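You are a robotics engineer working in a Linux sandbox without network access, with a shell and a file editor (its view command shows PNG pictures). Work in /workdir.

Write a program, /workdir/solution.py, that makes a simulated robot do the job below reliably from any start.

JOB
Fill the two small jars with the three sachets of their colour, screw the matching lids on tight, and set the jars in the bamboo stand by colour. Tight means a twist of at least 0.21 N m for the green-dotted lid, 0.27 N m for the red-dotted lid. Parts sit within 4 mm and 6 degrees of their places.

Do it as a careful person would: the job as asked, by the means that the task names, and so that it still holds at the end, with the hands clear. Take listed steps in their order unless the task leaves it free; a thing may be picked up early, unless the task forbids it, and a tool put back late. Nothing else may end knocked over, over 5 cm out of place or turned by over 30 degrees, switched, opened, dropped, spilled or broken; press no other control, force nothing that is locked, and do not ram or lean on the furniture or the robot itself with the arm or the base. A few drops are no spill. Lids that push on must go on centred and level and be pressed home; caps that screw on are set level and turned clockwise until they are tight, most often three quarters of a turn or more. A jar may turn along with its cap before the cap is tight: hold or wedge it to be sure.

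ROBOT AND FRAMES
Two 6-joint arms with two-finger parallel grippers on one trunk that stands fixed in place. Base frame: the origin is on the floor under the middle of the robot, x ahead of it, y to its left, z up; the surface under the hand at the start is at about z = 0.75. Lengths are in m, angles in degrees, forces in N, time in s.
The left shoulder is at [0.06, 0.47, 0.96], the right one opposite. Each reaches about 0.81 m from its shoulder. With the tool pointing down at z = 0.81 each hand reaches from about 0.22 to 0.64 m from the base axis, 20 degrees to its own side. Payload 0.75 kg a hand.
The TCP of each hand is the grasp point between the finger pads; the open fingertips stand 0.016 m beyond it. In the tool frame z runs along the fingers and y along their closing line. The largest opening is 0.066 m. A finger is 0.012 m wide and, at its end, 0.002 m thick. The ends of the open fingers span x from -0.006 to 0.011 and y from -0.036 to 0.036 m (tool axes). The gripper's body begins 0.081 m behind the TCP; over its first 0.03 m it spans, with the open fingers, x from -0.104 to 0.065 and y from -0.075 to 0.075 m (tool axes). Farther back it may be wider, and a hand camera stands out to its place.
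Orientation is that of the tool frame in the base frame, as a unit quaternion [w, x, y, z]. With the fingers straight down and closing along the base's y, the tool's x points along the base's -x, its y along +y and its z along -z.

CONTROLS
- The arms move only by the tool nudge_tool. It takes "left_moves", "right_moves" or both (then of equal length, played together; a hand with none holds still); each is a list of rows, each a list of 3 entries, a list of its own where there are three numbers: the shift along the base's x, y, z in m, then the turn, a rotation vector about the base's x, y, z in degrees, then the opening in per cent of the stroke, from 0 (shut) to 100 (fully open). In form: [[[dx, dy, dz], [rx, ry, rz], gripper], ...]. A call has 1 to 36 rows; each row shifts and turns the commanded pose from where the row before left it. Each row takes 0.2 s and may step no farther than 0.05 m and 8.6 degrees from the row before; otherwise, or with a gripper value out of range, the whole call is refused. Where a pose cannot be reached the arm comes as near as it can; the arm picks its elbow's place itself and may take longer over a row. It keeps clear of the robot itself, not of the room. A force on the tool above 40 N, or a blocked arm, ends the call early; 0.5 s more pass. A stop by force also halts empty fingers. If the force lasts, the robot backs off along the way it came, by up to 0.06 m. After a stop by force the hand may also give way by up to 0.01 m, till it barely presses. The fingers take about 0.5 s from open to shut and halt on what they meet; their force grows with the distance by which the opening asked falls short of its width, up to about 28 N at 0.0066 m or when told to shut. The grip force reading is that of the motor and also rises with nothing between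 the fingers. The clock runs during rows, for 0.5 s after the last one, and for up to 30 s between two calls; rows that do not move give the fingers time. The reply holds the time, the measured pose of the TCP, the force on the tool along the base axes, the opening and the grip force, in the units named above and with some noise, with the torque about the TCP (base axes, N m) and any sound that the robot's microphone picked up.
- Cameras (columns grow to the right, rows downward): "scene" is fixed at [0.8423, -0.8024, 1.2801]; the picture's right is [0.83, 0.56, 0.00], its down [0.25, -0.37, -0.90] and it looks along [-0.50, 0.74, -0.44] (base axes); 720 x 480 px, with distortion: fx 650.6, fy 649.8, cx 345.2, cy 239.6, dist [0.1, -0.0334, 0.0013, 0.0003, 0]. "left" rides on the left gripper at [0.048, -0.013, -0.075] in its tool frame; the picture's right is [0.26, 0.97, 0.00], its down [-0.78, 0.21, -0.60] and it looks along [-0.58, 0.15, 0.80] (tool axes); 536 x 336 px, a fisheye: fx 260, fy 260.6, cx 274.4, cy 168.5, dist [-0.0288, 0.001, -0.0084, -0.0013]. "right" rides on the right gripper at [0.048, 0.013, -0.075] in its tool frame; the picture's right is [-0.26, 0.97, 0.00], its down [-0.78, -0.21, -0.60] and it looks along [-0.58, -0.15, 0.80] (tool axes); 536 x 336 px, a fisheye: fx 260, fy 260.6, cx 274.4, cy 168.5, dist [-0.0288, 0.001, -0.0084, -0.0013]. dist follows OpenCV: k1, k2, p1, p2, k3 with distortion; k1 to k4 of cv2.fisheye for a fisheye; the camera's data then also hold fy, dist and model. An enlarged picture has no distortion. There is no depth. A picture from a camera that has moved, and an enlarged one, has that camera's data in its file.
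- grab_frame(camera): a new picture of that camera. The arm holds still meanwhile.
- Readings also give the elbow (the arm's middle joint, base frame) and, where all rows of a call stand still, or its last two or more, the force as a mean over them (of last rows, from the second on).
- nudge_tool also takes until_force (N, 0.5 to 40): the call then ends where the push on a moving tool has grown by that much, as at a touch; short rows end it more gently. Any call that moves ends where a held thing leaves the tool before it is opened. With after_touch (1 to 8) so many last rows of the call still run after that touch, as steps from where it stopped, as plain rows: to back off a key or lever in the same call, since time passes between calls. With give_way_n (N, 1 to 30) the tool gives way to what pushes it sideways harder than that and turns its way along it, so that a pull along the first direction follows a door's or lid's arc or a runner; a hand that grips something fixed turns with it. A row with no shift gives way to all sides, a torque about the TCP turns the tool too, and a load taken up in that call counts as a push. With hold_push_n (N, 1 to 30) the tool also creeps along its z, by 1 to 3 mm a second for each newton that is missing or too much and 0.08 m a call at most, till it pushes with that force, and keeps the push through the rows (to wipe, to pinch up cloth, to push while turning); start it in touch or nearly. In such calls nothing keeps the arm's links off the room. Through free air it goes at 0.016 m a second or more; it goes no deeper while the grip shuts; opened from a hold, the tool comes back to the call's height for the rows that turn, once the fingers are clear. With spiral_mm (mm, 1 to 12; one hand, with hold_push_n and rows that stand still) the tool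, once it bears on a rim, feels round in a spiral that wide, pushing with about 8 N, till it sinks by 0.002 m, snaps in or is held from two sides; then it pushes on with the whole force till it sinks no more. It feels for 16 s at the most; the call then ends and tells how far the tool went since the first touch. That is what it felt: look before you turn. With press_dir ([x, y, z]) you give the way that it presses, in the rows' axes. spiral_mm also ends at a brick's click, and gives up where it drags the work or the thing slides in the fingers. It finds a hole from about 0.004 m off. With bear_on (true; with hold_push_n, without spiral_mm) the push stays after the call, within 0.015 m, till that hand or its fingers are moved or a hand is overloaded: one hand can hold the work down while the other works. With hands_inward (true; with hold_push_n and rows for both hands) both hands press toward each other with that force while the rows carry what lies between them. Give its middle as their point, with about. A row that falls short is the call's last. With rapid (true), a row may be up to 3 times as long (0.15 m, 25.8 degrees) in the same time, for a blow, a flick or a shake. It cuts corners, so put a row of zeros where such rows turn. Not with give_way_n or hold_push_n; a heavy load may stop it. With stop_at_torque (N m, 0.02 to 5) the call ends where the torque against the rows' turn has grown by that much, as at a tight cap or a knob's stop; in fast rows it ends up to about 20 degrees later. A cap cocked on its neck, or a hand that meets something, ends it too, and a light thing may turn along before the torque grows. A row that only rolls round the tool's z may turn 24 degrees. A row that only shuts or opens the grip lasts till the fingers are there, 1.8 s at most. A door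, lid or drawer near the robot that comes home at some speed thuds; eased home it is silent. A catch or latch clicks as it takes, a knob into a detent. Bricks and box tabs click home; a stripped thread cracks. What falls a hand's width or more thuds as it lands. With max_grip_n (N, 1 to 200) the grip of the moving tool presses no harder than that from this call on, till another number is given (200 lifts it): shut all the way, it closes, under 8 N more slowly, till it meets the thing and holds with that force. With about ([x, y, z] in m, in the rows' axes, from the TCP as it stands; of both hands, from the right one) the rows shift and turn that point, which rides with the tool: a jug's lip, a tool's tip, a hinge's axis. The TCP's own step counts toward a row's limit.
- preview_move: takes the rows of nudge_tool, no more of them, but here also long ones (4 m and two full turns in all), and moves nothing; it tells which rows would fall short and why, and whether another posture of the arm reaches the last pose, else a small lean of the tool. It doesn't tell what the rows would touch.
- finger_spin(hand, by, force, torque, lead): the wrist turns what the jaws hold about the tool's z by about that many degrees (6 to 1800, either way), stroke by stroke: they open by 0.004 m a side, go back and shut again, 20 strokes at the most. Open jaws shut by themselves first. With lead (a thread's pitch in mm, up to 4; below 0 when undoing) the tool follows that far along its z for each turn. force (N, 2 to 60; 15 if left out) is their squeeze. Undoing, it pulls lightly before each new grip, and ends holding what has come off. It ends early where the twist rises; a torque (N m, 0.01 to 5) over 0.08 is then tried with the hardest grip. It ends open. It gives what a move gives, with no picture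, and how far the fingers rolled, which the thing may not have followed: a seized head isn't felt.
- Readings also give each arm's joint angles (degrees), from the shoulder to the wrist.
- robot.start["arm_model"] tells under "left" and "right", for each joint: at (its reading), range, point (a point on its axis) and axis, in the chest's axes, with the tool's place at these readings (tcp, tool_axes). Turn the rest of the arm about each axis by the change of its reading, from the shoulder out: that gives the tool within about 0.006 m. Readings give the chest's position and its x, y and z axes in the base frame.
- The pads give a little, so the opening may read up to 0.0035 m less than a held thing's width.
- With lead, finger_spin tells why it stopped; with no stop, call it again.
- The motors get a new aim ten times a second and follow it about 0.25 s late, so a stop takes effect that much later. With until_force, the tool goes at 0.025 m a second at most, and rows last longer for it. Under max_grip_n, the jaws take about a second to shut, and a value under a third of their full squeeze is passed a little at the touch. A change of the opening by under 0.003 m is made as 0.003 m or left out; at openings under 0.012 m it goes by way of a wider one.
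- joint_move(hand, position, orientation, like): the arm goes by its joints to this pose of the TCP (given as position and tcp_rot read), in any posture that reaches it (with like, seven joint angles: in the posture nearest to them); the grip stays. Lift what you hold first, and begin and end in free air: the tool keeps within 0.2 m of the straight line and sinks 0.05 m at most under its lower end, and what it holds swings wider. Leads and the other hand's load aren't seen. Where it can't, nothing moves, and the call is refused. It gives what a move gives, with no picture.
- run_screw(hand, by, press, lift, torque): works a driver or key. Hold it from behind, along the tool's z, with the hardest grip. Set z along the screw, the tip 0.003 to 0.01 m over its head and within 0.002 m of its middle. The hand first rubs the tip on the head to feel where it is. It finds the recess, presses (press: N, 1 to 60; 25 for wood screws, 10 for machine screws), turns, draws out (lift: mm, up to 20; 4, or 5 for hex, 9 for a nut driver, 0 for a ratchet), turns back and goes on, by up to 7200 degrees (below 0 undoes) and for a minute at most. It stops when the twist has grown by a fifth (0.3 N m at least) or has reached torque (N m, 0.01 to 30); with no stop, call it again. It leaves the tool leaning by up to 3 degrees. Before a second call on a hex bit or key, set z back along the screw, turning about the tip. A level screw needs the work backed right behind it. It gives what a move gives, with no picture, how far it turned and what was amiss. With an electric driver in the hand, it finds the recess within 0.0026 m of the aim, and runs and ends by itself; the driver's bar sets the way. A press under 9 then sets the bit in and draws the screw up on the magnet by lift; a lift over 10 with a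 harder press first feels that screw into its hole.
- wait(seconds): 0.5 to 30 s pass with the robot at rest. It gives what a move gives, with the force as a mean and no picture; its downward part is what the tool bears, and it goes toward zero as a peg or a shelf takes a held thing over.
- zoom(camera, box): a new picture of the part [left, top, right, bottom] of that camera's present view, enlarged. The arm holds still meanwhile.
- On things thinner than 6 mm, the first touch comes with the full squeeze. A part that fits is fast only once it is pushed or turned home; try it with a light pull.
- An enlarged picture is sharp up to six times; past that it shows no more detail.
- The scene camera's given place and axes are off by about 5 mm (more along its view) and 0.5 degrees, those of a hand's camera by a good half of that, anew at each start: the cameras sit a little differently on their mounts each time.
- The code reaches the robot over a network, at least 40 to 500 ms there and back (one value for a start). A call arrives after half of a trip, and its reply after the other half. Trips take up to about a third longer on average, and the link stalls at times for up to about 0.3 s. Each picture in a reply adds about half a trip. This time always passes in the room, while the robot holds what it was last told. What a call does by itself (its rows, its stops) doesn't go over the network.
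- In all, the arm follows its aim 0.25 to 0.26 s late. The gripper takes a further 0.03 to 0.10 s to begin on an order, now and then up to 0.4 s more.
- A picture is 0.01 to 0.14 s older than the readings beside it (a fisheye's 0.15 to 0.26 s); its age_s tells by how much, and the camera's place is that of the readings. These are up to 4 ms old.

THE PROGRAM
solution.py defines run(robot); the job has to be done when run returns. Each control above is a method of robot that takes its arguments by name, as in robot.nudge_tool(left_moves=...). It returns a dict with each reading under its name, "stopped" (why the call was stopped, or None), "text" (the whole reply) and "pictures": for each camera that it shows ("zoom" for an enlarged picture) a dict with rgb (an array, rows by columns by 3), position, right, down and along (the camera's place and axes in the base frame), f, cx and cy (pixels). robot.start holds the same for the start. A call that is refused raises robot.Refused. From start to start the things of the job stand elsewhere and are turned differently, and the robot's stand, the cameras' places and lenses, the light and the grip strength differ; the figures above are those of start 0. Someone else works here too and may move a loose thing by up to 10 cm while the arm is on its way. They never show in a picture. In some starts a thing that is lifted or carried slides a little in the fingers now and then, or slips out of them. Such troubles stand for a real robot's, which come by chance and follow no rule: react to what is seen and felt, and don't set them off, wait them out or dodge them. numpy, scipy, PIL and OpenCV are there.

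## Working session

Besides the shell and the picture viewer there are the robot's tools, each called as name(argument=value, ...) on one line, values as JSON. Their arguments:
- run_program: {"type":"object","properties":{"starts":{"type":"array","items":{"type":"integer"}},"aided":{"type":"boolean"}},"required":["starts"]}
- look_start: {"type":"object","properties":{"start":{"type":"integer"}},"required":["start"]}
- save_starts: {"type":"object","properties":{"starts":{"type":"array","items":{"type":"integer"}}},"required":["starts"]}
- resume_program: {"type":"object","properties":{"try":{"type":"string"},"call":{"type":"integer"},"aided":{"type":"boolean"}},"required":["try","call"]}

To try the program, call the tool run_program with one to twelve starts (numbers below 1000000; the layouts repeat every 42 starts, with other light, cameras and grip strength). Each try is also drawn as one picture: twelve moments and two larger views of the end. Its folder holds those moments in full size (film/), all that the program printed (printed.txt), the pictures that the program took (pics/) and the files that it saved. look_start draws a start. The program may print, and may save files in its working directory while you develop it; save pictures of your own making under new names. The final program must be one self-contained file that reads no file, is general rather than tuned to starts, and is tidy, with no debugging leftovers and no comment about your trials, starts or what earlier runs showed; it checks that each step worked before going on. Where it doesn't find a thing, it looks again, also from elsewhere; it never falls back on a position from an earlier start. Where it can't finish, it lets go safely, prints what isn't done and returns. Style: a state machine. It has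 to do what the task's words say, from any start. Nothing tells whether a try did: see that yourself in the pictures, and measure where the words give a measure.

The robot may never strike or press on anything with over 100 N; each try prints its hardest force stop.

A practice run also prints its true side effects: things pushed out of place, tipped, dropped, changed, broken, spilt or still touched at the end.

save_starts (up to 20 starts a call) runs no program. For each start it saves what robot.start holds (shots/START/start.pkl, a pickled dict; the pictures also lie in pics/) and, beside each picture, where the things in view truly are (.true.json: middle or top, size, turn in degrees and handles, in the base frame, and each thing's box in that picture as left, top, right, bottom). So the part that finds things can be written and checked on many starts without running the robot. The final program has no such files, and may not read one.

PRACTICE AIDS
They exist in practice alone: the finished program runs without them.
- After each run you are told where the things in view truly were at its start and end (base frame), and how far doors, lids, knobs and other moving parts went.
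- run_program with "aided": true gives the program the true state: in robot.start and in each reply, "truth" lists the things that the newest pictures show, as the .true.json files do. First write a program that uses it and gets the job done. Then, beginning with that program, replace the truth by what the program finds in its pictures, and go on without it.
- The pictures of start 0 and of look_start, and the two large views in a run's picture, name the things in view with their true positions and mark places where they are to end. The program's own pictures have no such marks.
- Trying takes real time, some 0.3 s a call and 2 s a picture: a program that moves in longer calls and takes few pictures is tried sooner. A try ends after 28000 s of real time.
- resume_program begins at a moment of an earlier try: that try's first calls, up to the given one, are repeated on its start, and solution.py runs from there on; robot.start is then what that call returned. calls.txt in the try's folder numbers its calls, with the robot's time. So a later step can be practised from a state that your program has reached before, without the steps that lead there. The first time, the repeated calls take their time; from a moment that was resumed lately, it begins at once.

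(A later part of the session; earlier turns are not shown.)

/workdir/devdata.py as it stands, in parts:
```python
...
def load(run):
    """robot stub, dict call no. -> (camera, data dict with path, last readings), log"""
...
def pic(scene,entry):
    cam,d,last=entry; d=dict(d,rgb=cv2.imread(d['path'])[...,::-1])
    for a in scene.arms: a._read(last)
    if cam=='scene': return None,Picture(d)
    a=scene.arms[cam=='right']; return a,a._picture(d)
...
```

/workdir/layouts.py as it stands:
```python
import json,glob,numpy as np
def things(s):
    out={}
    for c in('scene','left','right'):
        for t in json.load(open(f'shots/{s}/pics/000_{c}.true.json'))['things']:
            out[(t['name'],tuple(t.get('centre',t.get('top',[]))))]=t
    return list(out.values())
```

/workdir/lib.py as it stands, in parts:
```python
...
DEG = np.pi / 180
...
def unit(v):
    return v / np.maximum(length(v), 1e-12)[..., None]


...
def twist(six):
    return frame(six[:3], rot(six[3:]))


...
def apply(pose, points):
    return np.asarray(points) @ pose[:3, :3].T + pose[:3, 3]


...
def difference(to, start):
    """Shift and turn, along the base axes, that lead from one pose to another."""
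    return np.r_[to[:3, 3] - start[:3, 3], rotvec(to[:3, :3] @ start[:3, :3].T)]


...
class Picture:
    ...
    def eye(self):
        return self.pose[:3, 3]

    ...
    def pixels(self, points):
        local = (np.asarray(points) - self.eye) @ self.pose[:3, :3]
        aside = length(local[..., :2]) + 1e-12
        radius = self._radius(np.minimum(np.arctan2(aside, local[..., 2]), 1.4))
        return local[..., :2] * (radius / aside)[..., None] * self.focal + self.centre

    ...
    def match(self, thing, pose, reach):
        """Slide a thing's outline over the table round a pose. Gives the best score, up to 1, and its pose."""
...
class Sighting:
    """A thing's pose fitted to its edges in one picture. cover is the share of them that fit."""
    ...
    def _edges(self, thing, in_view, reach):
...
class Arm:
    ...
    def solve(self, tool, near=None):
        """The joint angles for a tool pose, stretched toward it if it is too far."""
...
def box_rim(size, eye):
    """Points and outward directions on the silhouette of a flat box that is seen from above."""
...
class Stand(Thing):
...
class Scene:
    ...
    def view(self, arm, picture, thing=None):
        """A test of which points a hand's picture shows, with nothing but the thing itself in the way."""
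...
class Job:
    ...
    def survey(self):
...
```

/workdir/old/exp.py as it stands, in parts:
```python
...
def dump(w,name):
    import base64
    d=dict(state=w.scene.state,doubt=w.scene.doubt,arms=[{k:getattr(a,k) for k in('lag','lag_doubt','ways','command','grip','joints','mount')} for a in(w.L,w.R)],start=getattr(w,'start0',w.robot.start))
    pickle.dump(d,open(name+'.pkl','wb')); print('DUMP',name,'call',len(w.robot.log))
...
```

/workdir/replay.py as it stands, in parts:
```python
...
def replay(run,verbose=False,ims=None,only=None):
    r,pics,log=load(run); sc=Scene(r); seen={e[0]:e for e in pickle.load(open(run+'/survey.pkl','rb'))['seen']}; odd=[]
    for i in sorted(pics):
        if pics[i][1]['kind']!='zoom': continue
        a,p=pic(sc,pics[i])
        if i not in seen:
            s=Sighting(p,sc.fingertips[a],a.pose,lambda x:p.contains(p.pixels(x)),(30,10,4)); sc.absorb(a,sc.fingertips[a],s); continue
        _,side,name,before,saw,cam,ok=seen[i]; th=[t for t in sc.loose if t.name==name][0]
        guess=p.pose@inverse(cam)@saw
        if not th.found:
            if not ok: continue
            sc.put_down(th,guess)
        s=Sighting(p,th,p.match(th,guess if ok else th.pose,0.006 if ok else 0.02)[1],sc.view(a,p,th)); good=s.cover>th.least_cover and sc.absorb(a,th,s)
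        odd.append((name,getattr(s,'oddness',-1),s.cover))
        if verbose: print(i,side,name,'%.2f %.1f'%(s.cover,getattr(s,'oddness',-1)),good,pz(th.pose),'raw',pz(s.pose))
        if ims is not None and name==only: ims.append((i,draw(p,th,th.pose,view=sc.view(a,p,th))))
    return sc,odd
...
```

```bash
cd /workdir && cat > an30.py <<'E'
from replay import *
from scipy.optimize import least_squares
import lib
class RimStand(Stand):
    def outline(self,eye): return [("brown", *box_rim(self.SIZE, eye))]+Stand.outline(self,eye)
D=[]
for s in (0,1,5,9,17,20,28,36):
    run=f'runs/017_start{s}'; r,pics,log=load(run); sc,_=replay(run); seen={e[0]:e for e in pickle.load(open(run+'/survey.pkl','rb'))['seen']}
    for i,e in seen.items():
        if e[2]!='stand': continue
        a,p=pic(sc,pics[i]); view=sc.view(a,p,sc.stand); st=RimStand('s'); 
        S=Sighting(p,st,p.match(st,sc.stand.pose,0.008)[1],view)
        if S.cover<0.7: continue
        pts,found,nr,_=S._edges(st,view,3); p.rgb=None; p._maps={}
        D.append((s,i,p,S.pose,pts,found,nr,sc.stand.pose))
pickle.dump(D,open('tmp/stand.pkl','wb')); print(len(D))
E
python3 an30.py; cat > an31.py <<'E'
from replay import *
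D=pickle.load(open('tmp/stand.pkl','rb'))
names='felt_r felt_z lip_r lip_z off len wid top_z low_z'.split()
def model(pts,g):
    P=pts.copy(); z=np.round(pts[:,2],4); c=np.sign(pts[:,:1])*X*0.047; rad=unit((pts-c)*[1,1,0])
    f=z==0.0065; l=z==0.023; t=z==0.024; b=z==0
    P[f]+=rad[f]*g[0]+Z*g[1]; P[l]+=rad[l]*g[2]+Z*g[3]; P[f|l]+=c[f|l]/0.047*g[4]
    end=np.abs(np.abs(pts[:,0])-0.088)<1e-5; rim=t|b
    P[rim&end,0]+=np.sign(pts[rim&end,0])*g[5]; P[rim&~end,1]+=np.sign(pts[rim&~end,1])*g[6]; P[t,2]+=g[7]; P[b,2]+=g[8]
    return P,f*1+l*2+t*3+b*4
def res(d,x,g):
    s,i,p,pose,pts,found,nr,nom=d; P,k=model(pts,g); T=pose@twist(x)
    r=np.sum((p.pixels(apply(T,P))-found)*nr,1); e=difference(T,nom)
    return np.r_[r,e[:3]/0.0015*3,e[3:]/(0.3*DEG)*3],k
g=np.zeros(9); xs=[np.zeros(6) for d in D]
for it in range(8):
    H=np.eye(9)/0.003**2; b=g/0.003**2; keep=[]
    for d,x in zip(D,xs):
        r,k=res(d,x,g); w=1/(1+(r/0.7)**2); w[-6:]=1
        A=np.stack([(res(d,x+e,g)[0]-r)/1e-6 for e in np.eye(6)*1e-6],1); B=np.stack([(res(d,x,g+e)[0]-r)/1e-6 for e in np.eye(9)*1e-6],1)
        AA=np.linalg.inv(A.T@(A*w[:,None])); AB=A.T@(B*w[:,None]); ar=A.T@(r*w)
        H+=B.T@(B*w[:,None])-AB.T@AA@AB; b+=B.T@(r*w)-AB.T@AA@ar; keep.append((AA,AB,ar))
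    dg=-np.linalg.solve(H,b); g+=dg
    for x,(AA,AB,ar) in zip(xs,keep): x-=AA@(ar+AB@dg)
print(dict(zip(names,np.round(g*1000,2))))
for d,x in list(zip(D,xs))[::2]:
    r,k=res(d,x,g); p=d[2]; e=difference(d[3]@twist(x),d[7])
    print(d[0],d[1],'el %.0f'%(np.arcsin(unit(p.eye-d[3][:3,3])[2])/DEG),'f %.0f'%p.focal[0],[(int((k==j).sum()),round(float(np.median(r[:-6][k==j])),2)) if (k==j).any() else None for j in(1,2,3,4)],e[:3]*1000,e[3:]/DEG)
E
python3 an31.py
```

```text
76
{'felt_r': np.float64(-0.12), 'felt_z': np.float64(-0.35), 'lip_r': np.float64(1.27), 'lip_z': np.float64(1.24), 'off': np.float64(0.06), 'len': np.float64(-0.33), 'wid': np.float64(-0.44), 'top_z': np.float64(0.17), 'low_z': np.float64(1.05)}
0 5 el 46 f 1044 [(60, 0.01), (34, -0.17), (64, 0.14), (49, 0.34)] [ 0.   0.7 -1.1] [ 0.   0.1 -0. ]
0 20 el 42 f 928 [(45, 0.01), (17, 0.09), (63, -0.1), (16, -0.26)] [-0.7 -0.1  0.2] [ 0. -0. -0.]
0 33 el 29 f 942 [(39, -0.05), (28, 0.3), (55, 0.04), (54, -0.2)] [-0.4 -0.1 -0.2] [ 0.1  0.  -0. ]
0 52 el 43 f 1088 [(58, -0.03), (34, 0.1), (64, 0.03), (48, 0.0)] [ 1.  -0.4  1.5] [-0.1 -0.1  0. ]
0 60 el 40 f 769 [None, None, (6, 0.8), (49, 0.16)] [ 0.6 -0.6  0.4] [ 0.  -0.  -0.1]
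0 68 el 26 f 1463 [None, None, (78, -0.05), (4, -0.32)] [-0.4 -0.5  0.4] [-0.1 -0.1  0. ]
1 14 el 54 f 794 [(56, 0.13), (25, 0.04), (50, -0.04), (28, 0.12)] [0.3 0.9 0.4] [-0.  0.  0.]
1 32 el 31 f 782 [(40, 0.06), (26, 0.37), (48, 0.07), (56, -0.02)] [0.4 0.3 0.8] [-0.   0.1  0. ]
1 55 el 48 f 887 [(62, -0.08), (33, -0.21), (64, 0.03), (29, 0.64)] [ 0.6 -1.1  0.6] [-0.  -0.1 -0.1]
1 69 el 56 f 708 [(49, 0.13), (28, -0.09), (44, -0.0), (49, 0.48)] [ 0.7 -0.7 -0.3] [ 0. -0. -0.]
5 16 el 53 f 684 [(29, 0.16), (20, -0.08), (47, -0.03), (18, 0.46)] [-0.8  0.1 -0.2] [-0.   0.1 -0.1]
5 27 el 55 f 632 [(57, -0.02), (28, -0.01), (31, 0.06), (28, 0.25)] [-0.1  0.5 -0.7] [-0.   0.1 -0.1]
5 40 el 30 f 804 [(42, 0.15), (29, 0.33), (47, -0.01), (40, -0.15)] [-0.1 -0.3  0. ] [-0.   0.1 -0. ]
5 55 el 60 f 593 [(59, -0.05), (18, 0.09), (51, 0.12), (24, 0.15)] [ 1.3 -0.   0.5] [-0.   0.   0.1]
5 63 el 35 f 615 [(50, -0.06), (32, -0.05), (38, 0.03), (49, 0.22)] [ 1.1 -0.1  1.1] [-0.1 -0.1  0.1]
9 5 el 46 f 1034 [(59, -0.02), (34, 0.04), (50, 0.25), (28, 0.45)] [ 0.1 -1.1 -2.1] [-0.1  0.1 -0. ]
9 20 el 46 f 945 [(32, 0.11), (16, 0.15), (39, 0.06), (27, -0.08)] [-1.  -0.3 -0.8] [-0.1  0.  -0.1]
9 31 el 30 f 1068 [(25, 0.17), (16, 0.48), (48, 0.08), (31, 0.0)] [ 0.4 -1.3 -1.4] [-0.1  0.1 -0. ]
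9 48 el 39 f 1180 [(45, -0.04), (29, -0.64), (54, -0.16), (23, 0.66)] [ 0.9 -0.3  1.6] [-0.1 -0.2  0. ]
9 56 el 33 f 1028 [(48, 0.03), (33, -0.3), (64, -0.26), (49, 0.14)] [1.3 0.1 1. ] [-0.1 -0.1  0. ]
17 5 el 45 f 1015 [(51, 0.04), (31, -0.11), (61, -0.05), (24, 0.03)] [-0.5 -0.2 -0.2] [0. 0. 0.]
17 19 el 42 f 799 [(56, -0.11), (33, -0.08), (62, -0.03), (40, 0.19)] [0.1 0.2 0. ] [ 0.  -0.1  0.1]
17 31 el 29 f 882 [(38, -0.04), (27, 0.24), (62, -0.05), (40, -0.17)] [-0.1 -0.1  0.2] [ 0.1  0.  -0. ]
17 52 el 42 f 1201 [(57, -0.0), (33, 0.08), (64, 0.14), (36, 0.65)] [ 0.3 -0.5  0.4] [-0.1 -0.1 -0.1]
20 5 el 40 f 916 [(46, 0.02), (29, -0.06), (64, -0.18), (23, -0.17)] [-1.3  0.1 -0.1] [ 0.1 -0.  -0. ]
20 26 el 40 f 774 [(27, -0.17), (17, -0.25), (35, 0.12), (29, 0.05)] [-0.1 -1.  -0.6] [ 0. -0. -0.]
20 38 el 54 f 741 [(52, 0.01), (25, -0.11), (55, -0.03), (24, 0.2)] [-0.3 -0.4 -0.3] [-0. -0. -0.]
20 56 el 31 f 1395 [(46, 0.15), (31, 0.46), (64, 0.16), (40, 0.44)] [ 0.9 -0.2  1. ] [-0.1 -0.3  0. ]
28 22 el 63 f 521 [(62, 0.07), (19, 0.25), (66, -0.06), (25, -0.03)] [-0.9 -0.5  0.4] [-0. -0.  0.]
28 34 el 67 f 562 [(59, -0.04), (13, 0.59), (78, -0.37), None] [ 0.2 -1.2  0.4] [0.  0.1 0.1]
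28 46 el 72 f 552 [(67, -0.13), None, (31, -0.13), (24, -0.47)] [-0.2  0.1  0.7] [0. 0. 0.]
28 69 el 46 f 277 [(40, -0.29), (29, -0.13), (28, -0.28), (48, -0.14)] [0.2 0.1 0.4] [-0.1 -0.  -0.1]
28 77 el 27 f 878 [(19, -0.33), (14, -0.09), (22, -0.23), (44, -0.23)] [ 0.1 -0.1  1.2] [-0.1 -0.1  0. ]
36 5 el 39 f 1270 [(53, 0.03), (34, -0.03), (58, 0.15), (49, 0.12)] [-0.8 -0.4 -2.1] [-0.   0.1 -0.1]
36 18 el 43 f 787 [(58, 0.01), (33, 0.01), (63, 0.2), (49, 0.17)] [-0.6  0.4 -1.8] [-0.1  0.1 -0. ]
36 29 el 30 f 910 [(42, 0.06), (28, 0.14), (56, 0.15), (49, -0.01)] [-0.1 -0.8 -1.5] [-0.   0.1 -0.1]
36 50 el 44 f 277 [(58, -0.22), (33, -0.15), (51, 0.12), (48, -1.4)] [ 0.6  1.4 -0.6] [-0. -0.  0.]
36 58 el 26 f 814 [(8, -0.87), (11, 0.13), (2, -0.72), (43, -0.34)] [1.5 0.7 0.6] [-0.1  0.   0. ]
```

```bash
cd /workdir && ls && wc -l src/* && cat build.sh && cat src/00_base.py src/10_picture.py
```

```text
__pycache__
an1.py
an10.py
an11.py
an12.py
an13.py
an14.py
an15.py
an16.py
an17.py
an18.py
an19.py
an2.py
an20.py
an21.py
an22.py
an23.py
an24.py
an3.py
an30.py
an31.py
an4.py
an5.py
an6.py
an7.py
an8.py
an9.py
body.py
build.sh
devdata.py
devlib.py
geo.py
layouts.py
lib.py
mont.py
old
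pics
plot.py
replay.py
runs
shots
solution.py
src
start0
t1.py
tmp
tools_montage.py
  216 src/00_base.py
  147 src/10_picture.py
  225 src/20_arm.py
  149 src/30_things.py
  165 src/40_scene.py
   30 src/45_table.py
  217 src/50_plans.py
   68 src/60_job.py
   53 src/dev.py
 1270 total
#!/bin/bash
cat src/[0-9]*.py "$@" > solution.py; cat src/[0-9]*.py > lib.py; python3 -m py_compile solution.py
"""Fill two jars with tea sachets, screw their lids on tight and set them in the bamboo stand.

The right hand carries the jars and turns the lids. The left hand brings the sachets and steadies each
jar while its lid is turned. The things are found with the hand cameras, and the same sightings correct
the arms' readings. Lengths are in metres, angles in radians and poses are 4 x 4 matrices.
"""
import functools
import heapq
import itertools

import cv2
import numpy as np
from scipy.spatial import ConvexHull

DEG = np.pi / 180
MM = 0.001
X, Y, Z = np.eye(3)
COLOURS = ("green", "red")
TABLE = 0.75
STROKE = 0.066


class Trouble(Exception):
    """A step did not work out."""


def require(condition, complaint):
    if not condition:
        raise Trouble(complaint)


# ---------------------------------------------------------------- geometry

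def length(v):
    return np.linalg.norm(v, axis=-1)


def unit(v):
    return v / np.maximum(length(v), 1e-12)[..., None]


def rot(vector):
    return cv2.Rodrigues(np.asarray(vector, float))[0]


def rotvec(matrix):
    skew = np.array([matrix[2, 1] - matrix[1, 2], matrix[0, 2] - matrix[2, 0], matrix[1, 0] - matrix[0, 1]]) / 2
    angle = np.arctan2(length(skew), (np.trace(matrix) - 1) / 2)
    return unit(skew) * angle if angle < 3 else cv2.Rodrigues(np.ascontiguousarray(matrix))[0].ravel()


def frame(position=(0, 0, 0), axes=np.eye(3)):
    pose = np.eye(4)
    pose[:3, :3], pose[:3, 3] = axes, position
    return pose


def turn(vector):
    return frame(axes=rot(vector))


def twist(six):
    return frame(six[:3], rot(six[3:]))


def inverse(pose):
    return frame(-pose[:3, :3].T @ pose[:3, 3], pose[:3, :3].T)


def apply(pose, points):
    return np.asarray(points) @ pose[:3, :3].T + pose[:3, 3]


def shifted(pose, shift):
    return frame(pose[:3, 3] + shift, pose[:3, :3])


def difference(to, start):
    """Shift and turn, along the base axes, that lead from one pose to another."""
    return np.r_[to[:3, 3] - start[:3, 3], rotvec(to[:3, :3] @ start[:3, :3].T)]


def stepped(pose, step):
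    return frame(pose[:3, 3] + step[:3], rot(step[3:]) @ pose[:3, :3])


def adjoint(pose):
    """The matrix that carries a small shift and turn out of the frame at this pose."""
    matrix = np.kron(np.eye(2), pose[:3, :3])
    matrix[:3, 3:] = np.cross(pose[:3, 3], pose[:3, :3].T).T
    return matrix


def eased(count):
    """Shares of a way, in steps that are shorter at both ends."""
    shares = np.arange(1, count + 1) / count
    return shares - 0.4 * np.sin(2 * np.pi * shares) / (2 * np.pi)


def wrap(angle, period=2 * np.pi):
    return (angle + period / 2) % period - period / 2


def heading(vector):
    return np.arctan2(vector[1], vector[0])


def level(angle):
    return np.array([np.cos(angle), np.sin(angle), 0])


def tilt(pose):
    return np.arccos(np.clip(pose[2, 2], -1, 1))


def apart(pose, other):
    """The distance between two poses as seen from above."""
    return length(pose[:2, 3] - other[:2, 3])


def on_table(xy, yaw=0.0):
    return frame((xy[0], xy[1], TABLE), rot(Z * yaw))


def tool_axes(yaw, pitch=0.0):
    """Fingers down and the camera facing yaw, then swung up that way by pitch."""
    return rot(Z * yaw) @ rot(-Y * pitch) @ np.diag([-1.0, 1, -1])


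def backed(tool, distance=0.045):
    return tool @ frame(-Z * distance)


def ring(count):
    angles = (np.arange(count) + 0.5) * 2 * np.pi / count
    return np.stack([np.cos(angles), np.sin(angles), np.zeros(count)], 1)


def grid(*lines):
    return np.array(list(itertools.product(*lines)), float)


def box(low, high):
    return grid(*zip(low, high))


def block(size, at=np.zeros(3)):
    return box((-0.5, -0.5, 0), (0.5, 0.5, 1)) * size + at


def cylinder(radius, height):
    return np.concatenate([ring(16) * radius * 1.02 + Z * z for z in (0, height)])


class Body:
    """A shape made of convex parts, each given by its corners. With a pose it makes a solid."""

    def __init__(self, *parts):
        self.planes, points = [], []
        for corners in parts:
            hull = ConvexHull(corners)
            self.planes.append(np.unique(hull.equations.round(5), axis=0))
            for face in hull.simplices:
                for a, b in itertools.combinations(corners[np.sort(face)], 2):
                    points.append(np.linspace(a, b, min(int(length(a - b) / 0.02), 12) + 2))
        self.points = np.unique(np.concatenate(points).round(4), axis=0)
        self.middle = (self.points.min(0) + self.points.max(0)) / 2
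        self.radius = length(self.points - self.middle).max()

    def distance(self, points):
        return np.min([(points @ planes[:, :3].T + planes[:, 3]).max(-1) for planes in self.planes], axis=0)

    def hides(self, eye, points):
        """Which of the points lie behind it as seen from the eye."""
        hidden = np.zeros(len(points), bool)
        for planes in self.planes:
            rates = (points - eye) @ planes[:, :3].T + 1e-12
            shares = -(planes[:, :3] @ eye + planes[:, 3]) / rates
            enter, leave = np.where(rates < 0, shares, -9).max(1), np.where(rates > 0, shares, 9).min(1)
            hidden |= (0 < enter) & (enter < np.minimum(leave, 0.99))
        return hidden


def gap(solid, other, enough=0.05):
    """The distance between two solids, roughly so beyond enough."""
    (body, pose), (other_body, other_pose) = solid, other
    relative = inverse(other_pose) @ pose
    rough = other_body.distance(apply(relative, body.middle)) - body.radius
    if rough > enough:
        return rough
    return min(other_body.distance(apply(relative, body.points)).min(),
               body.distance(apply(inverse(relative), other_body.points)).min())


# ---------------------------------------------------------------- choosing among options

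UNFIT = 1000.0


def crowding(margin):
    """The cost of a margin: none from 25 mm up, and prohibitive under 2 mm."""
    return max(0.025 / margin - 1, 0.0) if margin > 2 * MM else UNFIT


def cheapest(options, costs):
    """The option with the least sum of costs, and that sum. costs(option) yields them one by one."""
    queue = [(0.0, number, costs(option), option) for number, option in enumerate(options)]
    while queue and queue[0][0] < UNFIT:
        total, number, rest, option = heapq.heappop(queue)
        cost = next(rest, None)
        if cost is None:
            return option, total
        heapq.heappush(queue, (total + cost, number, rest, option))
    return None, UNFIT


# ---------------------------------------------------------------- pictures

class Picture:
    """An image with its lens and with the camera's pose in the base frame."""

    def __init__(self, data):
        self.rgb = np.asarray(data["rgb"], np.float32)
        self.size = np.array(self.rgb.shape[1::-1])
        self.focal = np.array([data["f"], data.get("fy", data["f"])])
        self.centre = np.array([data["cx"], data["cy"]])
        self.fisheye = data["dist"] if data.get("model") == "fisheye" else None
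        u, _, v = np.linalg.svd(np.array([data["right"], data["down"], data["along"]], float).T)
        self.pose = frame(data["position"], u @ v)
        self.joints = None
        self._maps = {}

    @property
    def eye(self):
        return self.pose[:3, 3]

    def _radius(self, angle):
        """How far from the picture's centre a ray at this angle falls, in focal lengths."""
        if self.fisheye is None:
            return np.tan(angle)
        return angle * np.polyval([*self.fisheye[::-1], 1], angle ** 2)

    def pixels(self, points):
        local = (np.asarray(points) - self.eye) @ self.pose[:3, :3]
        aside = length(local[..., :2]) + 1e-12
        radius = self._radius(np.minimum(np.arctan2(aside, local[..., 2]), 1.4))
        return local[..., :2] * (radius / aside)[..., None] * self.focal + self.centre

    def on_plane(self, pixel, height):
        """Where the ray through a pixel meets the level plane at this height above the table."""
        aside = (pixel - self.centre) / self.focal
        angles = np.linspace(0, 1.4, 300)
        angle = np.interp(length(aside), self._radius(angles), angles)
        ray = self.pose[:3, :3] @ np.r_[unit(aside) * np.sin(angle), np.cos(angle)]
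        return self.eye + ray * (TABLE + height - self.eye[2]) / min(ray[2], -0.02)

    def contains(self, pixels, margin=4):
        return np.all((pixels >= margin) & (pixels <= self.size - 1 - margin), axis=-1)

    def map(self, kind):
        """How much each pixel looks like a kind of surface, from 0 to 1."""
        if kind not in self._maps:
            red, green, blue = np.moveaxis(np.log(cv2.GaussianBlur(self.rgb, (0, 0), 0.9) + 10), -1, 0)
            if kind == "red":
                value = (red - green - np.maximum(green - blue, 0) - 0.1) / 0.5
            elif kind == "green":
                value = (np.minimum(green - red, green - blue) - 0.03) / 0.3
            elif kind == "brown":
                table = (green - blue > 0.1) & (np.abs(red - green - 0.12) < 0.1) & (red > np.log(120))
                value = (red - green - np.median(np.append((red - green)[table], 0.1)) - 0.04) / 0.1
            else:
                value = (np.log(105) - np.maximum(red, np.maximum(green, blue))) / 0.5
            self._maps[kind] = np.clip(value, 0, 1).astype(np.float32)
        return self._maps[kind]

    def sample(self, kind, pixels):
        image = self.rgb if kind == "rgb" else self.map(kind)
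        flat = np.asarray(pixels, np.float32).reshape(-1, 2)
        values = cv2.remap(image, np.resize(flat, (-(-len(flat) // 512), 512, 2)), None, cv2.INTER_LINEAR)
        return values.reshape((-1,) + image.shape[2:])[:len(flat)].reshape(np.shape(pixels)[:-1] + image.shape[2:])

    def patches(self, kind, height, least=25):
        """Where the larger patches of a kind of surface lie, if they are at this height and near the robot."""
        _, _, stats, middles = cv2.connectedComponentsWithStats((self.map(kind) > 0.5).astype(np.uint8))
        points = [self.on_plane(middle, height) for middle in middles[1:][stats[1:, cv2.CC_STAT_AREA] >= least]]
        return [point for point in points if 0.15 < point[0] < 0.85 and abs(point[1]) < 0.8]

    def edges(self, kind, pixels, normals, reach):
        """Where a surface ends along each normal, to a fraction of a pixel, and whether it plainly does."""
        steps = np.arange(-reach - 3, reach + 4.0)
        p = self.sample(kind, pixels[:, None] + normals[:, None] * steps[:, None])
        drop = p[:, :-6] + p[:, 1:-5] + p[:, 2:-4] - p[:, 4:-2] - p[:, 5:-1] - p[:, 6:]
        best = (drop * (1 - 0.3 * (steps[3:-3] / reach) ** 2)).argmax(1)
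        found = pixels + normals * steps[3:-3][best, None]
        colours = self.sample("rgb", found[:, None] + normals[:, None] * np.linspace(-4, 4, 17)[:, None])
        near, far = colours[:, :3].mean(1), colours[:, -3:].mean(1)
        share = np.einsum("ijk,ik->ij", colours - far[:, None], near - far) / (length(near - far)[:, None] ** 2 + 1)
        found += normals * (np.clip(share, 0, 1).sum(1) * 0.5 - 4.25)[:, None]
        return found, (drop.max(1) > 0.75) & self.contains(found)

    def match(self, thing, pose, reach):
        """Slide a thing's outline over the table round a pose. Gives the best score, up to 1, and its pose."""
        step = max(MM, reach / 10)
        line = np.arange(-reach, reach + step / 2, step)
        shifts = grid(line, line, [0])[:, None]
        scores = [np.zeros((len(shifts), 1))]
        for kind, points, outward in thing.outline(apply(inverse(pose), self.eye)):
            if len(points):
                inside, outside = (self.sample(kind, self.pixels(apply(pose, (points + outward * off)[::2]) + shifts))
                                   for off in (-1.2 * step, 1.2 * step))
                scores.append(inside - outside)
        scores = np.concatenate(scores, 1).mean(1)
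        return scores.max(), shifted(pose, shifts[scores.argmax(), 0])


class Sighting:
    """A thing's pose fitted to its edges in one picture. cover is the share of them that fit."""

    def __init__(self, picture, thing, pose, in_view, reaches=(10, 5, 3)):
        self.picture, self.pose, self.cover = picture, pose, 0.0
        prior = 1 / np.array([0.01, 0.01, 0.01, 0.05, 0.05, 0.001 if thing.is_round else 0.1]) ** 2
        for reach in reaches:
            points, found, normals, total = self._edges(thing, in_view, reach)
            if len(points) < 14:
                self.cover = 0.0
                return
            start = self.pose

            def misses(step):
                return np.sum((picture.pixels(apply(start @ twist(step), points)) - found) * normals, 1)

            step, scale = np.zeros(6), max(reach / 5, 0.5)
            for looseness in (4, 3, 2, 1, 1, 1, 1):
                miss = misses(step)
                slopes = np.stack([(misses(step + d) - miss) / 1e-5 for d in np.eye(6) * 1e-5], 1)
                weights = 1 / (scale ** 2 + (miss / looseness) ** 2)
                self.information = slopes.T @ (slopes * weights[:, None]) + np.diag(prior)
                drift = difference(inverse(pose) @ start @ twist(step), frame())
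                step -= np.linalg.solve(self.information, slopes.T @ (miss * weights) + prior * drift)
            self.pose = start @ twist(step)
            self.cover = np.sum(np.abs(misses(step)) < 1.2) / total

    def _edges(self, thing, in_view, reach):
        picture, rows, total = self.picture, [np.zeros((0, 7))], 0
        for kind, points, outward in thing.outline(apply(inverse(self.pose), picture.eye)):
            if len(points) < 3:
                continue
            pixels = picture.pixels(apply(self.pose, points))
            away = picture.pixels(apply(self.pose, points + outward * MM)) - pixels
            ahead, behind = np.roll(pixels, -1, 0) - pixels, pixels - np.roll(pixels, 1, 0)
            lengths = length([ahead, behind])
            along = np.where((lengths[0] < lengths[1])[:, None], ahead, behind)
            along = np.where((lengths.max(0) < 1.3 * lengths.min(0))[:, None], ahead + behind, along)
            normals = unit(along[:, ::-1] * [1, -1])
            normals *= np.sign(np.sum(normals * away, 1))[:, None]
            found, plain = picture.edges(kind, pixels, normals, reach)
            visible = in_view(apply(self.pose, points))
            rows.append(np.concatenate([points, found, normals], 1)[plain & visible])
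            total += visible.sum()
        rows = np.concatenate(rows)
        return rows[:, :3], rows[:, 3:5], rows[:, 5:], total
```

```bash
cd /workdir && cat src/20_arm.py src/30_things.py
```

```text
# ---------------------------------------------------------------- arms

@functools.lru_cache(maxsize=None)
def hand_body(opening_mm):
    """Fingers, rail, cameras, motor and wrist, in the tool's frame."""
    half = opening_mm / 2
    finger = np.concatenate([grid((-2, 8), (half, half + 2), [17]), grid((-22, 28), (half + 4, half + 22), (-40, -68))])
    parts = (finger, finger * (1, -1, 1), box((-30, -75, -95), (35, 75, -68)), box((35, -30, -92), (65, 30, -72)),
             box((-110, -24, -135), (17, 24, -92)), box((-35, -35, -230), (35, 35, -95)))
    return Body(*(part * MM for part in parts))


class Arm:
    """One arm with its camera. Its poses are true ones: the readings, corrected by its calibration."""

    LOW = np.array([-172, -101, 4, -172, -102, -172]) * DEG
    HIGH = np.array([172, 68, 175, 172, 123, 172]) * DEG
    LEAST_STEP = np.array([0.05, 0.05, 0.07, 0.15, 0.12, 0.25]) * DEG
    FOREARM = Body(box((-0.02, -0.04, -0.04), (0.3, 0.04, 0.04)))
    holder = None

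    def __init__(self, robot, side, pair):
        self.robot, self.side, self.pair = robot, side, pair
        model = robot.start["arm_model"][side]
        points, chest = np.array(model["point"]), np.array(robot.start["chest position"])
        self.shoulder = chest + points[1]
        self.upper, self.fore, self.hand = length(np.diff([*points[1::2], model["tcp"]], axis=0))
        self.crank = np.arccos((points[3] - points[1])[2] / self.upper) - model["at"][1] * DEG
        self.signs = np.array([1, 1, 1, 1, 1, 1] if side == "right" else [-1, 1, 1, -1, 1, -1])
        self.lens = Picture(robot.start["pictures"][side])
        self.mount = inverse(frame(chest + model["tcp"], np.array(model["tool_axes"]).T)) @ self.lens.pose
        self.errors, self.slots = np.zeros(12), None
        self.grip = 100.0
        self.lag = np.zeros((6, 2))
        self.lag_doubt = np.array([np.diag([0, slack * DEG]) ** 2 for slack in (0.05, 0.2, 0.1, 0.05, 0.08, 0.05)])
        self._read(robot.start)
        self._restart(self._lead(self.joints, 0))

    # -- kinematics

    def links(self, q):
        """The poses of the forearm and of the tool at these joint angles."""
        waist = rot(Z * q[0])
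        elbow = self.shoulder + waist @ rot(Y * (q[1] + self.crank)) @ Z * self.upper
        forearm = waist @ rot(Y * (q[1] + q[2] - np.pi / 2))
        hand = forearm @ rot(X * q[3]) @ rot(Y * q[4]) @ rot(X * q[5])
        tcp = elbow + forearm[:, 0] * self.fore + hand[:, 0] * self.hand
        return frame(elbow, forearm), frame(tcp, hand @ rot(Y * np.pi / 2))

    def forward(self, q):
        return self.links(q)[1]

    def solve(self, tool, near=None):
        """The joint angles for a tool pose, stretched toward it if it is too far."""
        to_wrist = tool[:3, 3] - tool[:3, 2] * self.hand - self.shoulder
        span, upper, fore = length(to_wrist), self.upper, self.fore
        lift = np.arccos(np.clip((upper ** 2 + span ** 2 - fore ** 2) / (2 * upper * span), -1, 1))
        bend = np.arccos(np.clip((span ** 2 - upper ** 2 - fore ** 2) / (2 * upper * fore), -1, 1))
        q = np.zeros(6)
        q[:3] = heading(to_wrist), np.arctan2(length(to_wrist[:2]), to_wrist[2]) - lift - self.crank, bend + self.crank
        m = (rot(Z * q[0]) @ rot(Y * (q[1] + q[2] - np.pi / 2))).T @ tool[:3, :3] @ rot(-Y * np.pi / 2)
        q[3:] = np.arctan2(m[1, 0], -m[2, 0]), np.arccos(np.clip(m[0, 0], -1, 1)), np.arctan2(m[0, 1], m[0, 2])
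        if abs(wrap(q[3] - (0 if near is None else near[3]))) > np.pi / 2:
            q[3:] = wrap(q[3] + np.pi), -q[4], wrap(q[5] + np.pi)
        return q if near is None else near + wrap(q - near)

    def tool_at(self, q):
        return self.forward(q + self.errors[:6])

    def camera_at(self, q):
        return self.tool_at(q) @ self.mount @ twist(self.errors[6:])

    def joints_for(self, tool, near=None):
        return self.solve(tool, near) - self.errors[:6]

    def bearing(self, point):
        return heading(point - self.shoulder)

    def strain(self, q):
        """The cost of coming near the arm's full stretch or a joint's limit."""
        stretch = (self.upper + self.fore) * (1 - np.cos((q[2] - self.crank) / 2))
        return crowding(stretch) + crowding(0.3 * min((q - self.LOW).min(), (self.HIGH - q).min()))

    def solids(self, q, opening=None):
        forearm, tool = self.links(q + self.errors[:6])
        return [(hand_body(round((self.opening if opening is None else opening) / MM)), tool), (self.FOREARM, forearm)]

    # -- readings

    @property
    def pose(self):
        return self.tool_at(self.joints)

    @property
    def opening(self):
        return self.reading[self.side + "_opening"]

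    @property
    def torque(self):
        return np.array(self.reading[self.side + "_wrist_torque"])

    def _read(self, reply):
        self.reading = reply
        w, *v = reply[self.side + "_tcp_rot"]
        tool = frame(reply[self.side + "_position"], rot(unit(np.array(v)) * 2 * np.arctan2(length(v), w)))
        angles = np.delete(reply[self.side + "_joint angles"], 2) * DEG * self.signs
        self.joints = self.solve(tool, angles) if abs(angles[4]) > 10 * DEG and angles[2] > 25 * DEG else angles

    # -- motion

    def _lead(self, q, ways):
        """How far the command must lead each joint: against its weight, and against friction on its way."""
        upper, fore, hand = np.sin(q[1] + self.crank), np.sin(q[1] + q[2]), np.sin(q[1] + q[2] + q[4])
        sag = np.array([0, 1.04 * upper + 0.71 * fore + 0.4 * hand, 0.05 * fore + 0.32 * hand, 0, 0.24 * hand, 0])
        slack = np.array([0.16, 0.86 + 0.45 * upper, 0.4 + 0.11 * upper, 0.08, 0.22, 0.15])
        return (ways * slack - sag) * DEG + self.lag[:, 0] + ways * self.lag[:, 1]

    def _learn_lag(self, moved, ways, misses):
        """Correct the lead of each joint that was to move by how far it has missed its goal."""
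        self.lag_doubt[:, 0, 0] += (0.04 * DEG) ** 2 + (0.003 * length(moved)) ** 2
        for j in np.flatnonzero(ways):
            h = np.array([1, ways[j]])
            gain = self.lag_doubt[j] @ h / (h @ self.lag_doubt[j] @ h + (0.12 * DEG) ** 2)
            self.lag[j] += gain * np.clip(misses[j], -DEG, DEG)
            self.lag_doubt[j] -= np.outer(gain, h @ self.lag_doubt[j])

    def _restart(self, lead):
        """At the start and after a stop the command begins anew from about where the tool is."""
        self.lag[:, 0] = 0
        self.lag_doubt[:, 0, 0] += (0.3 * DEG) ** 2
        self.command = self.forward(self.joints + lead)

    def send(self, poses, **options):
        """Command poses as they are."""
        rows = []
        for pose in poses:
            step = difference(pose, self.command)
            count = int(max(length(step[:3]) / 0.049, length(step[3:]) / (8.4 * DEG))) + 1
            shift, spin = np.round(step[:3] / count, 4), np.round(step[3:] / count / DEG, 1)
            rows += [[shift.tolist(), spin.tolist(), self.grip]] * count
            self.command = stepped(self.command, np.r_[shift, spin * DEG] * count)
        for first in range(0, len(rows), 36):
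            reply = self.robot.nudge_tool(**{self.side + "_moves": rows[first:first + 36]}, **options)
            for arm in self.pair:
                arm._read(reply)
            short = [name for name in reply if "out of reach" in name]
            if reply["stopped"] or short:
                self._restart(0 if reply["stopped"] else self._lead(self.joints, 0))
                raise Trouble(f"the {self.side} arm was stopped: {reply['stopped'] or reply[short[0]]}")

    def at_rest(self, q):
        """The command that just bears the arm's weight, so that it doesn't creep on."""
        return self.forward(q + self._lead(q, 0))

    def follow(self, path, touching=False):
        """Lead the arm through a list of joint angles, one a row, making up for the joints' lag."""
        before = q = self.joints
        ways, poses = np.zeros(6), []
        for goal in path + path[-1:] * 2:
            moving = np.abs(goal - q) > self.LEAST_STEP
            ways, q = np.where(moving, np.sign(goal - q), ways), np.where(moving, goal, q)
            poses.append(self.forward(q + self._lead(q, ways)))
        self.send(poses + [self.at_rest(q)])
        if not touching:
            self._learn_lag(q - before, ways, q - self.joints)

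    def line(self, q, goal, speed=0.15):
        """Joint angles, one a row, that take the tool straight to a pose."""
        start, path = self.tool_at(q), [q]
        step = difference(goal, start)
        for share in eased(int(1.4 * max(length(step[:3]) / (0.2 * speed), length(step[3:]) / (7 * DEG))) + 1):
            path.append(self.joints_for(stepped(start, step * share), path[-1]))
        return path[1:]

    def arc(self, q, goal):
        """Joint angles, one a row, that take the tool to a pose by turning all joints evenly."""
        change = self.joints_for(goal) - q
        count = int(np.abs(change * [2, 2, 1.5, 1, 1, 0.8]).max() / (5 * DEG)) + 1
        return [q + change * share for share in eased(count)]

    def move(self, *goals, speed=0.06, touching=False):
        path = [self.joints]
        for goal in goals:
            path += self.line(path[-1], goal, speed)
        self.follow(path[1:], touching)

    def miss(self, goal):
        step = difference(goal, self.pose)
        return max(length(step[:3]), 0.1 * length(step[3:]))

    def settle(self, goal, within=MM, speed=0.06):
        """Go straight to a pose through free air and trim till it is met that nearly."""
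        if self.miss(goal) > 4 * MM:
            self.move(goal, speed=speed)
        for _ in range(8):
            if self.miss(goal) < within:
                return
            self.follow([self.joints + 0.9 * (self.joints_for(goal, self.joints) - self.joints)])
        require(self.miss(goal) < within + 2 * MM, f"the {self.side} hand doesn't get to its aim")

    def set_grip(self, width, force=200):
        self.grip = float(np.clip(100 * width / STROKE, 0, 100))
        self.send([self.command] * 3, max_grip_n=force)

    # -- camera

    def _picture(self, data):
        picture = Picture(data)
        self.joints = picture.joints = self.solve(picture.pose @ inverse(self.mount), self.joints)
        picture.pose = self.camera_at(self.joints)
        return picture

    def look(self):
        return self._picture(self.robot.grab_frame(camera=self.side)["pictures"][self.side])

    def zoom(self, points):
        """An enlarged picture of these points, as far as the camera has them in view."""
        self.lens.pose = self.camera_at(self.joints)
        pixels = np.clip(self.lens.pixels(points), 0, self.lens.size)
        half = np.clip(np.ptp(pixels, axis=0).max() / 2 + 6, 40, 160)
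        middle = np.clip((pixels.min(0) + pixels.max(0)) / 2, half, self.lens.size - half)
        corners = np.clip(np.r_[middle - half, middle + half], 0, np.tile(self.lens.size, 2))
        return self._picture(self.robot.zoom(camera=self.side, box=corners.tolist())["pictures"]["zoom"])


# ---------------------------------------------------------------- things

class Thing:
    """Something whose pose is kept in the frame of its holder: a hand, another thing or (None) the room.

    Its own frame has the origin in the middle of its foot. outline(eye) lists, for an eye in that frame,
    (kind of surface, points on that surface's edge, directions that lead off the surface).
    guesses(picture) lists poses on the table where a picture may show it.
    """

    body, is_round, least_cover = None, False, 0.6

    def __init__(self, name, colour=None):
        self.name, self.colour = name, colour
        self.holder = self.anchor = self.errors = self.slots = None

    @property
    def found(self):
        return all(link.anchor is not None for link in self.chain if isinstance(link, Thing))

    @property
    def held(self):
        """Its pose in its holder's frame."""
        return self.anchor @ twist(self.errors)

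    @property
    def pose(self):
        return self.holder.pose @ self.held if self.holder else self.held

    @property
    def chain(self):
        """Itself, its holder, that one's holder and so on."""
        links = [self]
        while links[-1].holder:
            links.append(links[-1].holder)
        return links

    def at(self, height):
        return apply(self.pose, Z * height)


def box_rim(size, eye):
    """Points and outward directions on the silhouette of a flat box that is seen from above."""
    points, outward, half = [], [], np.array(size) / 2
    for out, along, count in ((X, Y, 24), (Y, X, 40), (-X, Y, 24), (-Y, X, 40)):
        middle = out * half + Z * (0 if (eye - out * half) @ out > 0 else size[2])
        points.append(middle + np.outer(np.linspace(-0.92, 0.92, count), along * half))
        outward.append(np.tile(out, (count, 1)))
    return np.concatenate(points), np.concatenate(outward)


class Lid(Thing):
    RADIUS, HEIGHT, DOT_RADIUS, DOT_HEIGHT = 0.030, 0.016, 0.015, 0.0155
    TIGHT = {"green": 0.21, "red": 0.27}
    body, is_round = Body(cylinder(RADIUS, HEIGHT)), True

    def outline(self, eye):
        return [(self.colour, ring(72) * self.DOT_RADIUS + Z * self.DOT_HEIGHT, ring(72))]

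    def guesses(self, picture):
        return [on_table(point) for point in picture.patches(self.colour, self.DOT_HEIGHT)]


class Jar(Thing):
    RADIUS, HEIGHT, BAND = 0.0291, 0.134, (0.0627, 0.0907)
    LID_SET, LID_HOME = 0.126, 0.1215
    body, is_round, least_cover = Body(cylinder(RADIUS, HEIGHT)), True, 0.45

    def outline(self, eye):
        """The near half of its coloured band."""
        (low, high), facing = self.BAND, heading(eye)
        half = np.arccos(min(1, self.RADIUS / max(length(eye[:2]), 1e-6)))
        arc = np.array([level(facing + angle) for angle in np.linspace(-0.9, 0.9, 40) * half]) * self.RADIUS
        points, outward = [arc + Z * low, arc + Z * high], [np.tile(-Z, (40, 1)), np.tile(Z, (40, 1))]
        for side in (level(facing - half), level(facing + half)):
            points.append(side * self.RADIUS + np.outer(np.linspace(low + 3 * MM, high - 3 * MM, 12), Z))
            outward.append(np.tile(side, (12, 1)))
        return [(self.colour, np.concatenate(points), np.concatenate(outward))]

    def guesses(self, picture):
        points = picture.patches(self.colour, np.mean(self.BAND), 60)
        return [on_table(point + level(heading(point - picture.eye)) * 0.015) for point in points]


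class Stand(Thing):
    SIZE, WELLS = (0.176, 0.084, 0.024), {"green": X * -0.047, "red": X * 0.047}
    FELT, LIP = (0.026, 0.0065), (0.0305, 0.023)
    body = Body(block(SIZE))

    def well(self, colour):
        return self.pose @ frame(self.WELLS[colour] + Z * self.FELT[1])

    def outline(self, eye):
        """In each well the edge of the felt and the part of the lip that hides it."""
        parts = []
        for colour, centre in self.WELLS.items():
            points, outward = [], []
            for (radius, height), (other_radius, other_height) in ((self.FELT, self.LIP), (self.LIP, self.FELT)):
                edge = centre + ring(60) * radius + Z * height
                crossing = eye + (edge - eye) * (other_height - eye[2]) / (height - eye[2])
                seen = length((crossing - centre)[:, :2]) < other_radius - MM
                points.append(edge[seen])
                outward.append(ring(60)[seen])
            parts.append((colour, np.concatenate(points), np.concatenate(outward)))
        return parts

    def guesses(self, picture):
        pairs = itertools.product(*(picture.patches(colour, 0.015) for colour in COLOURS))
        return [on_table((green + red) / 2, heading(red - green)) for green, red in pairs
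                if 0.075 < length(red - green) < 0.115]


class Rack(Thing):
    PLATE, POCKET = (0.172, 0.084, 0.006), (0.048, 0.018, 0.05)
    PLACES = grid((-0.056, 0, 0.056), (-0.022, 0.022), [0])
    body = Body(block(PLATE), block((0.16, 0.062, POCKET[2])))

    def outline(self, eye):
        """The rim of its plate, as far as the pockets leave it in view."""
        points, outward = box_rim(self.PLATE, eye)
        seen = ~Rack.pockets().hides(eye, points + outward * MM)
        return [("brown", points[seen], outward[seen])]

    @staticmethod
    @functools.lru_cache(maxsize=None)
    def pockets():
        return Body(*(block(np.add(Rack.POCKET, 3 * MM), place) for place in Rack.PLACES))

    def guesses(self, picture):
        return [on_table(point, yaw) for point in picture.patches("brown", 0.025, 600)
                for yaw in np.arange(-np.pi, 0, 7.5 * DEG)]


class Sachet(Thing):
    SIZE = (0.036, 0.007, 0.120)
    body = Body(block(SIZE))


class Fingertips(Thing):
    EDGES = np.array([[(7.8, 1.75, 16.8), (11.1, 8.65, 0.8), (1, 0, 0.3)],
                      [(-2.0, 0, 16.6), (7.8, 0, 16.8), (0, 0, 1)],
                      [(-2.0, 0, 16.6), (-7.6, 1.55, 0.6), (-1, 0, 0)]])

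    def outline(self, eye):
        shares = np.linspace(0.15, 0.85, 12)[:, None]
        return [("dark", ((start + (end - start) * shares) * MM + Y * self.holder.opening / 2) * mirror,
                 np.tile(off, (12, 1))) for mirror in ((1, 1, 1), (1, -1, 1)) for start, end, off in self.EDGES]
```

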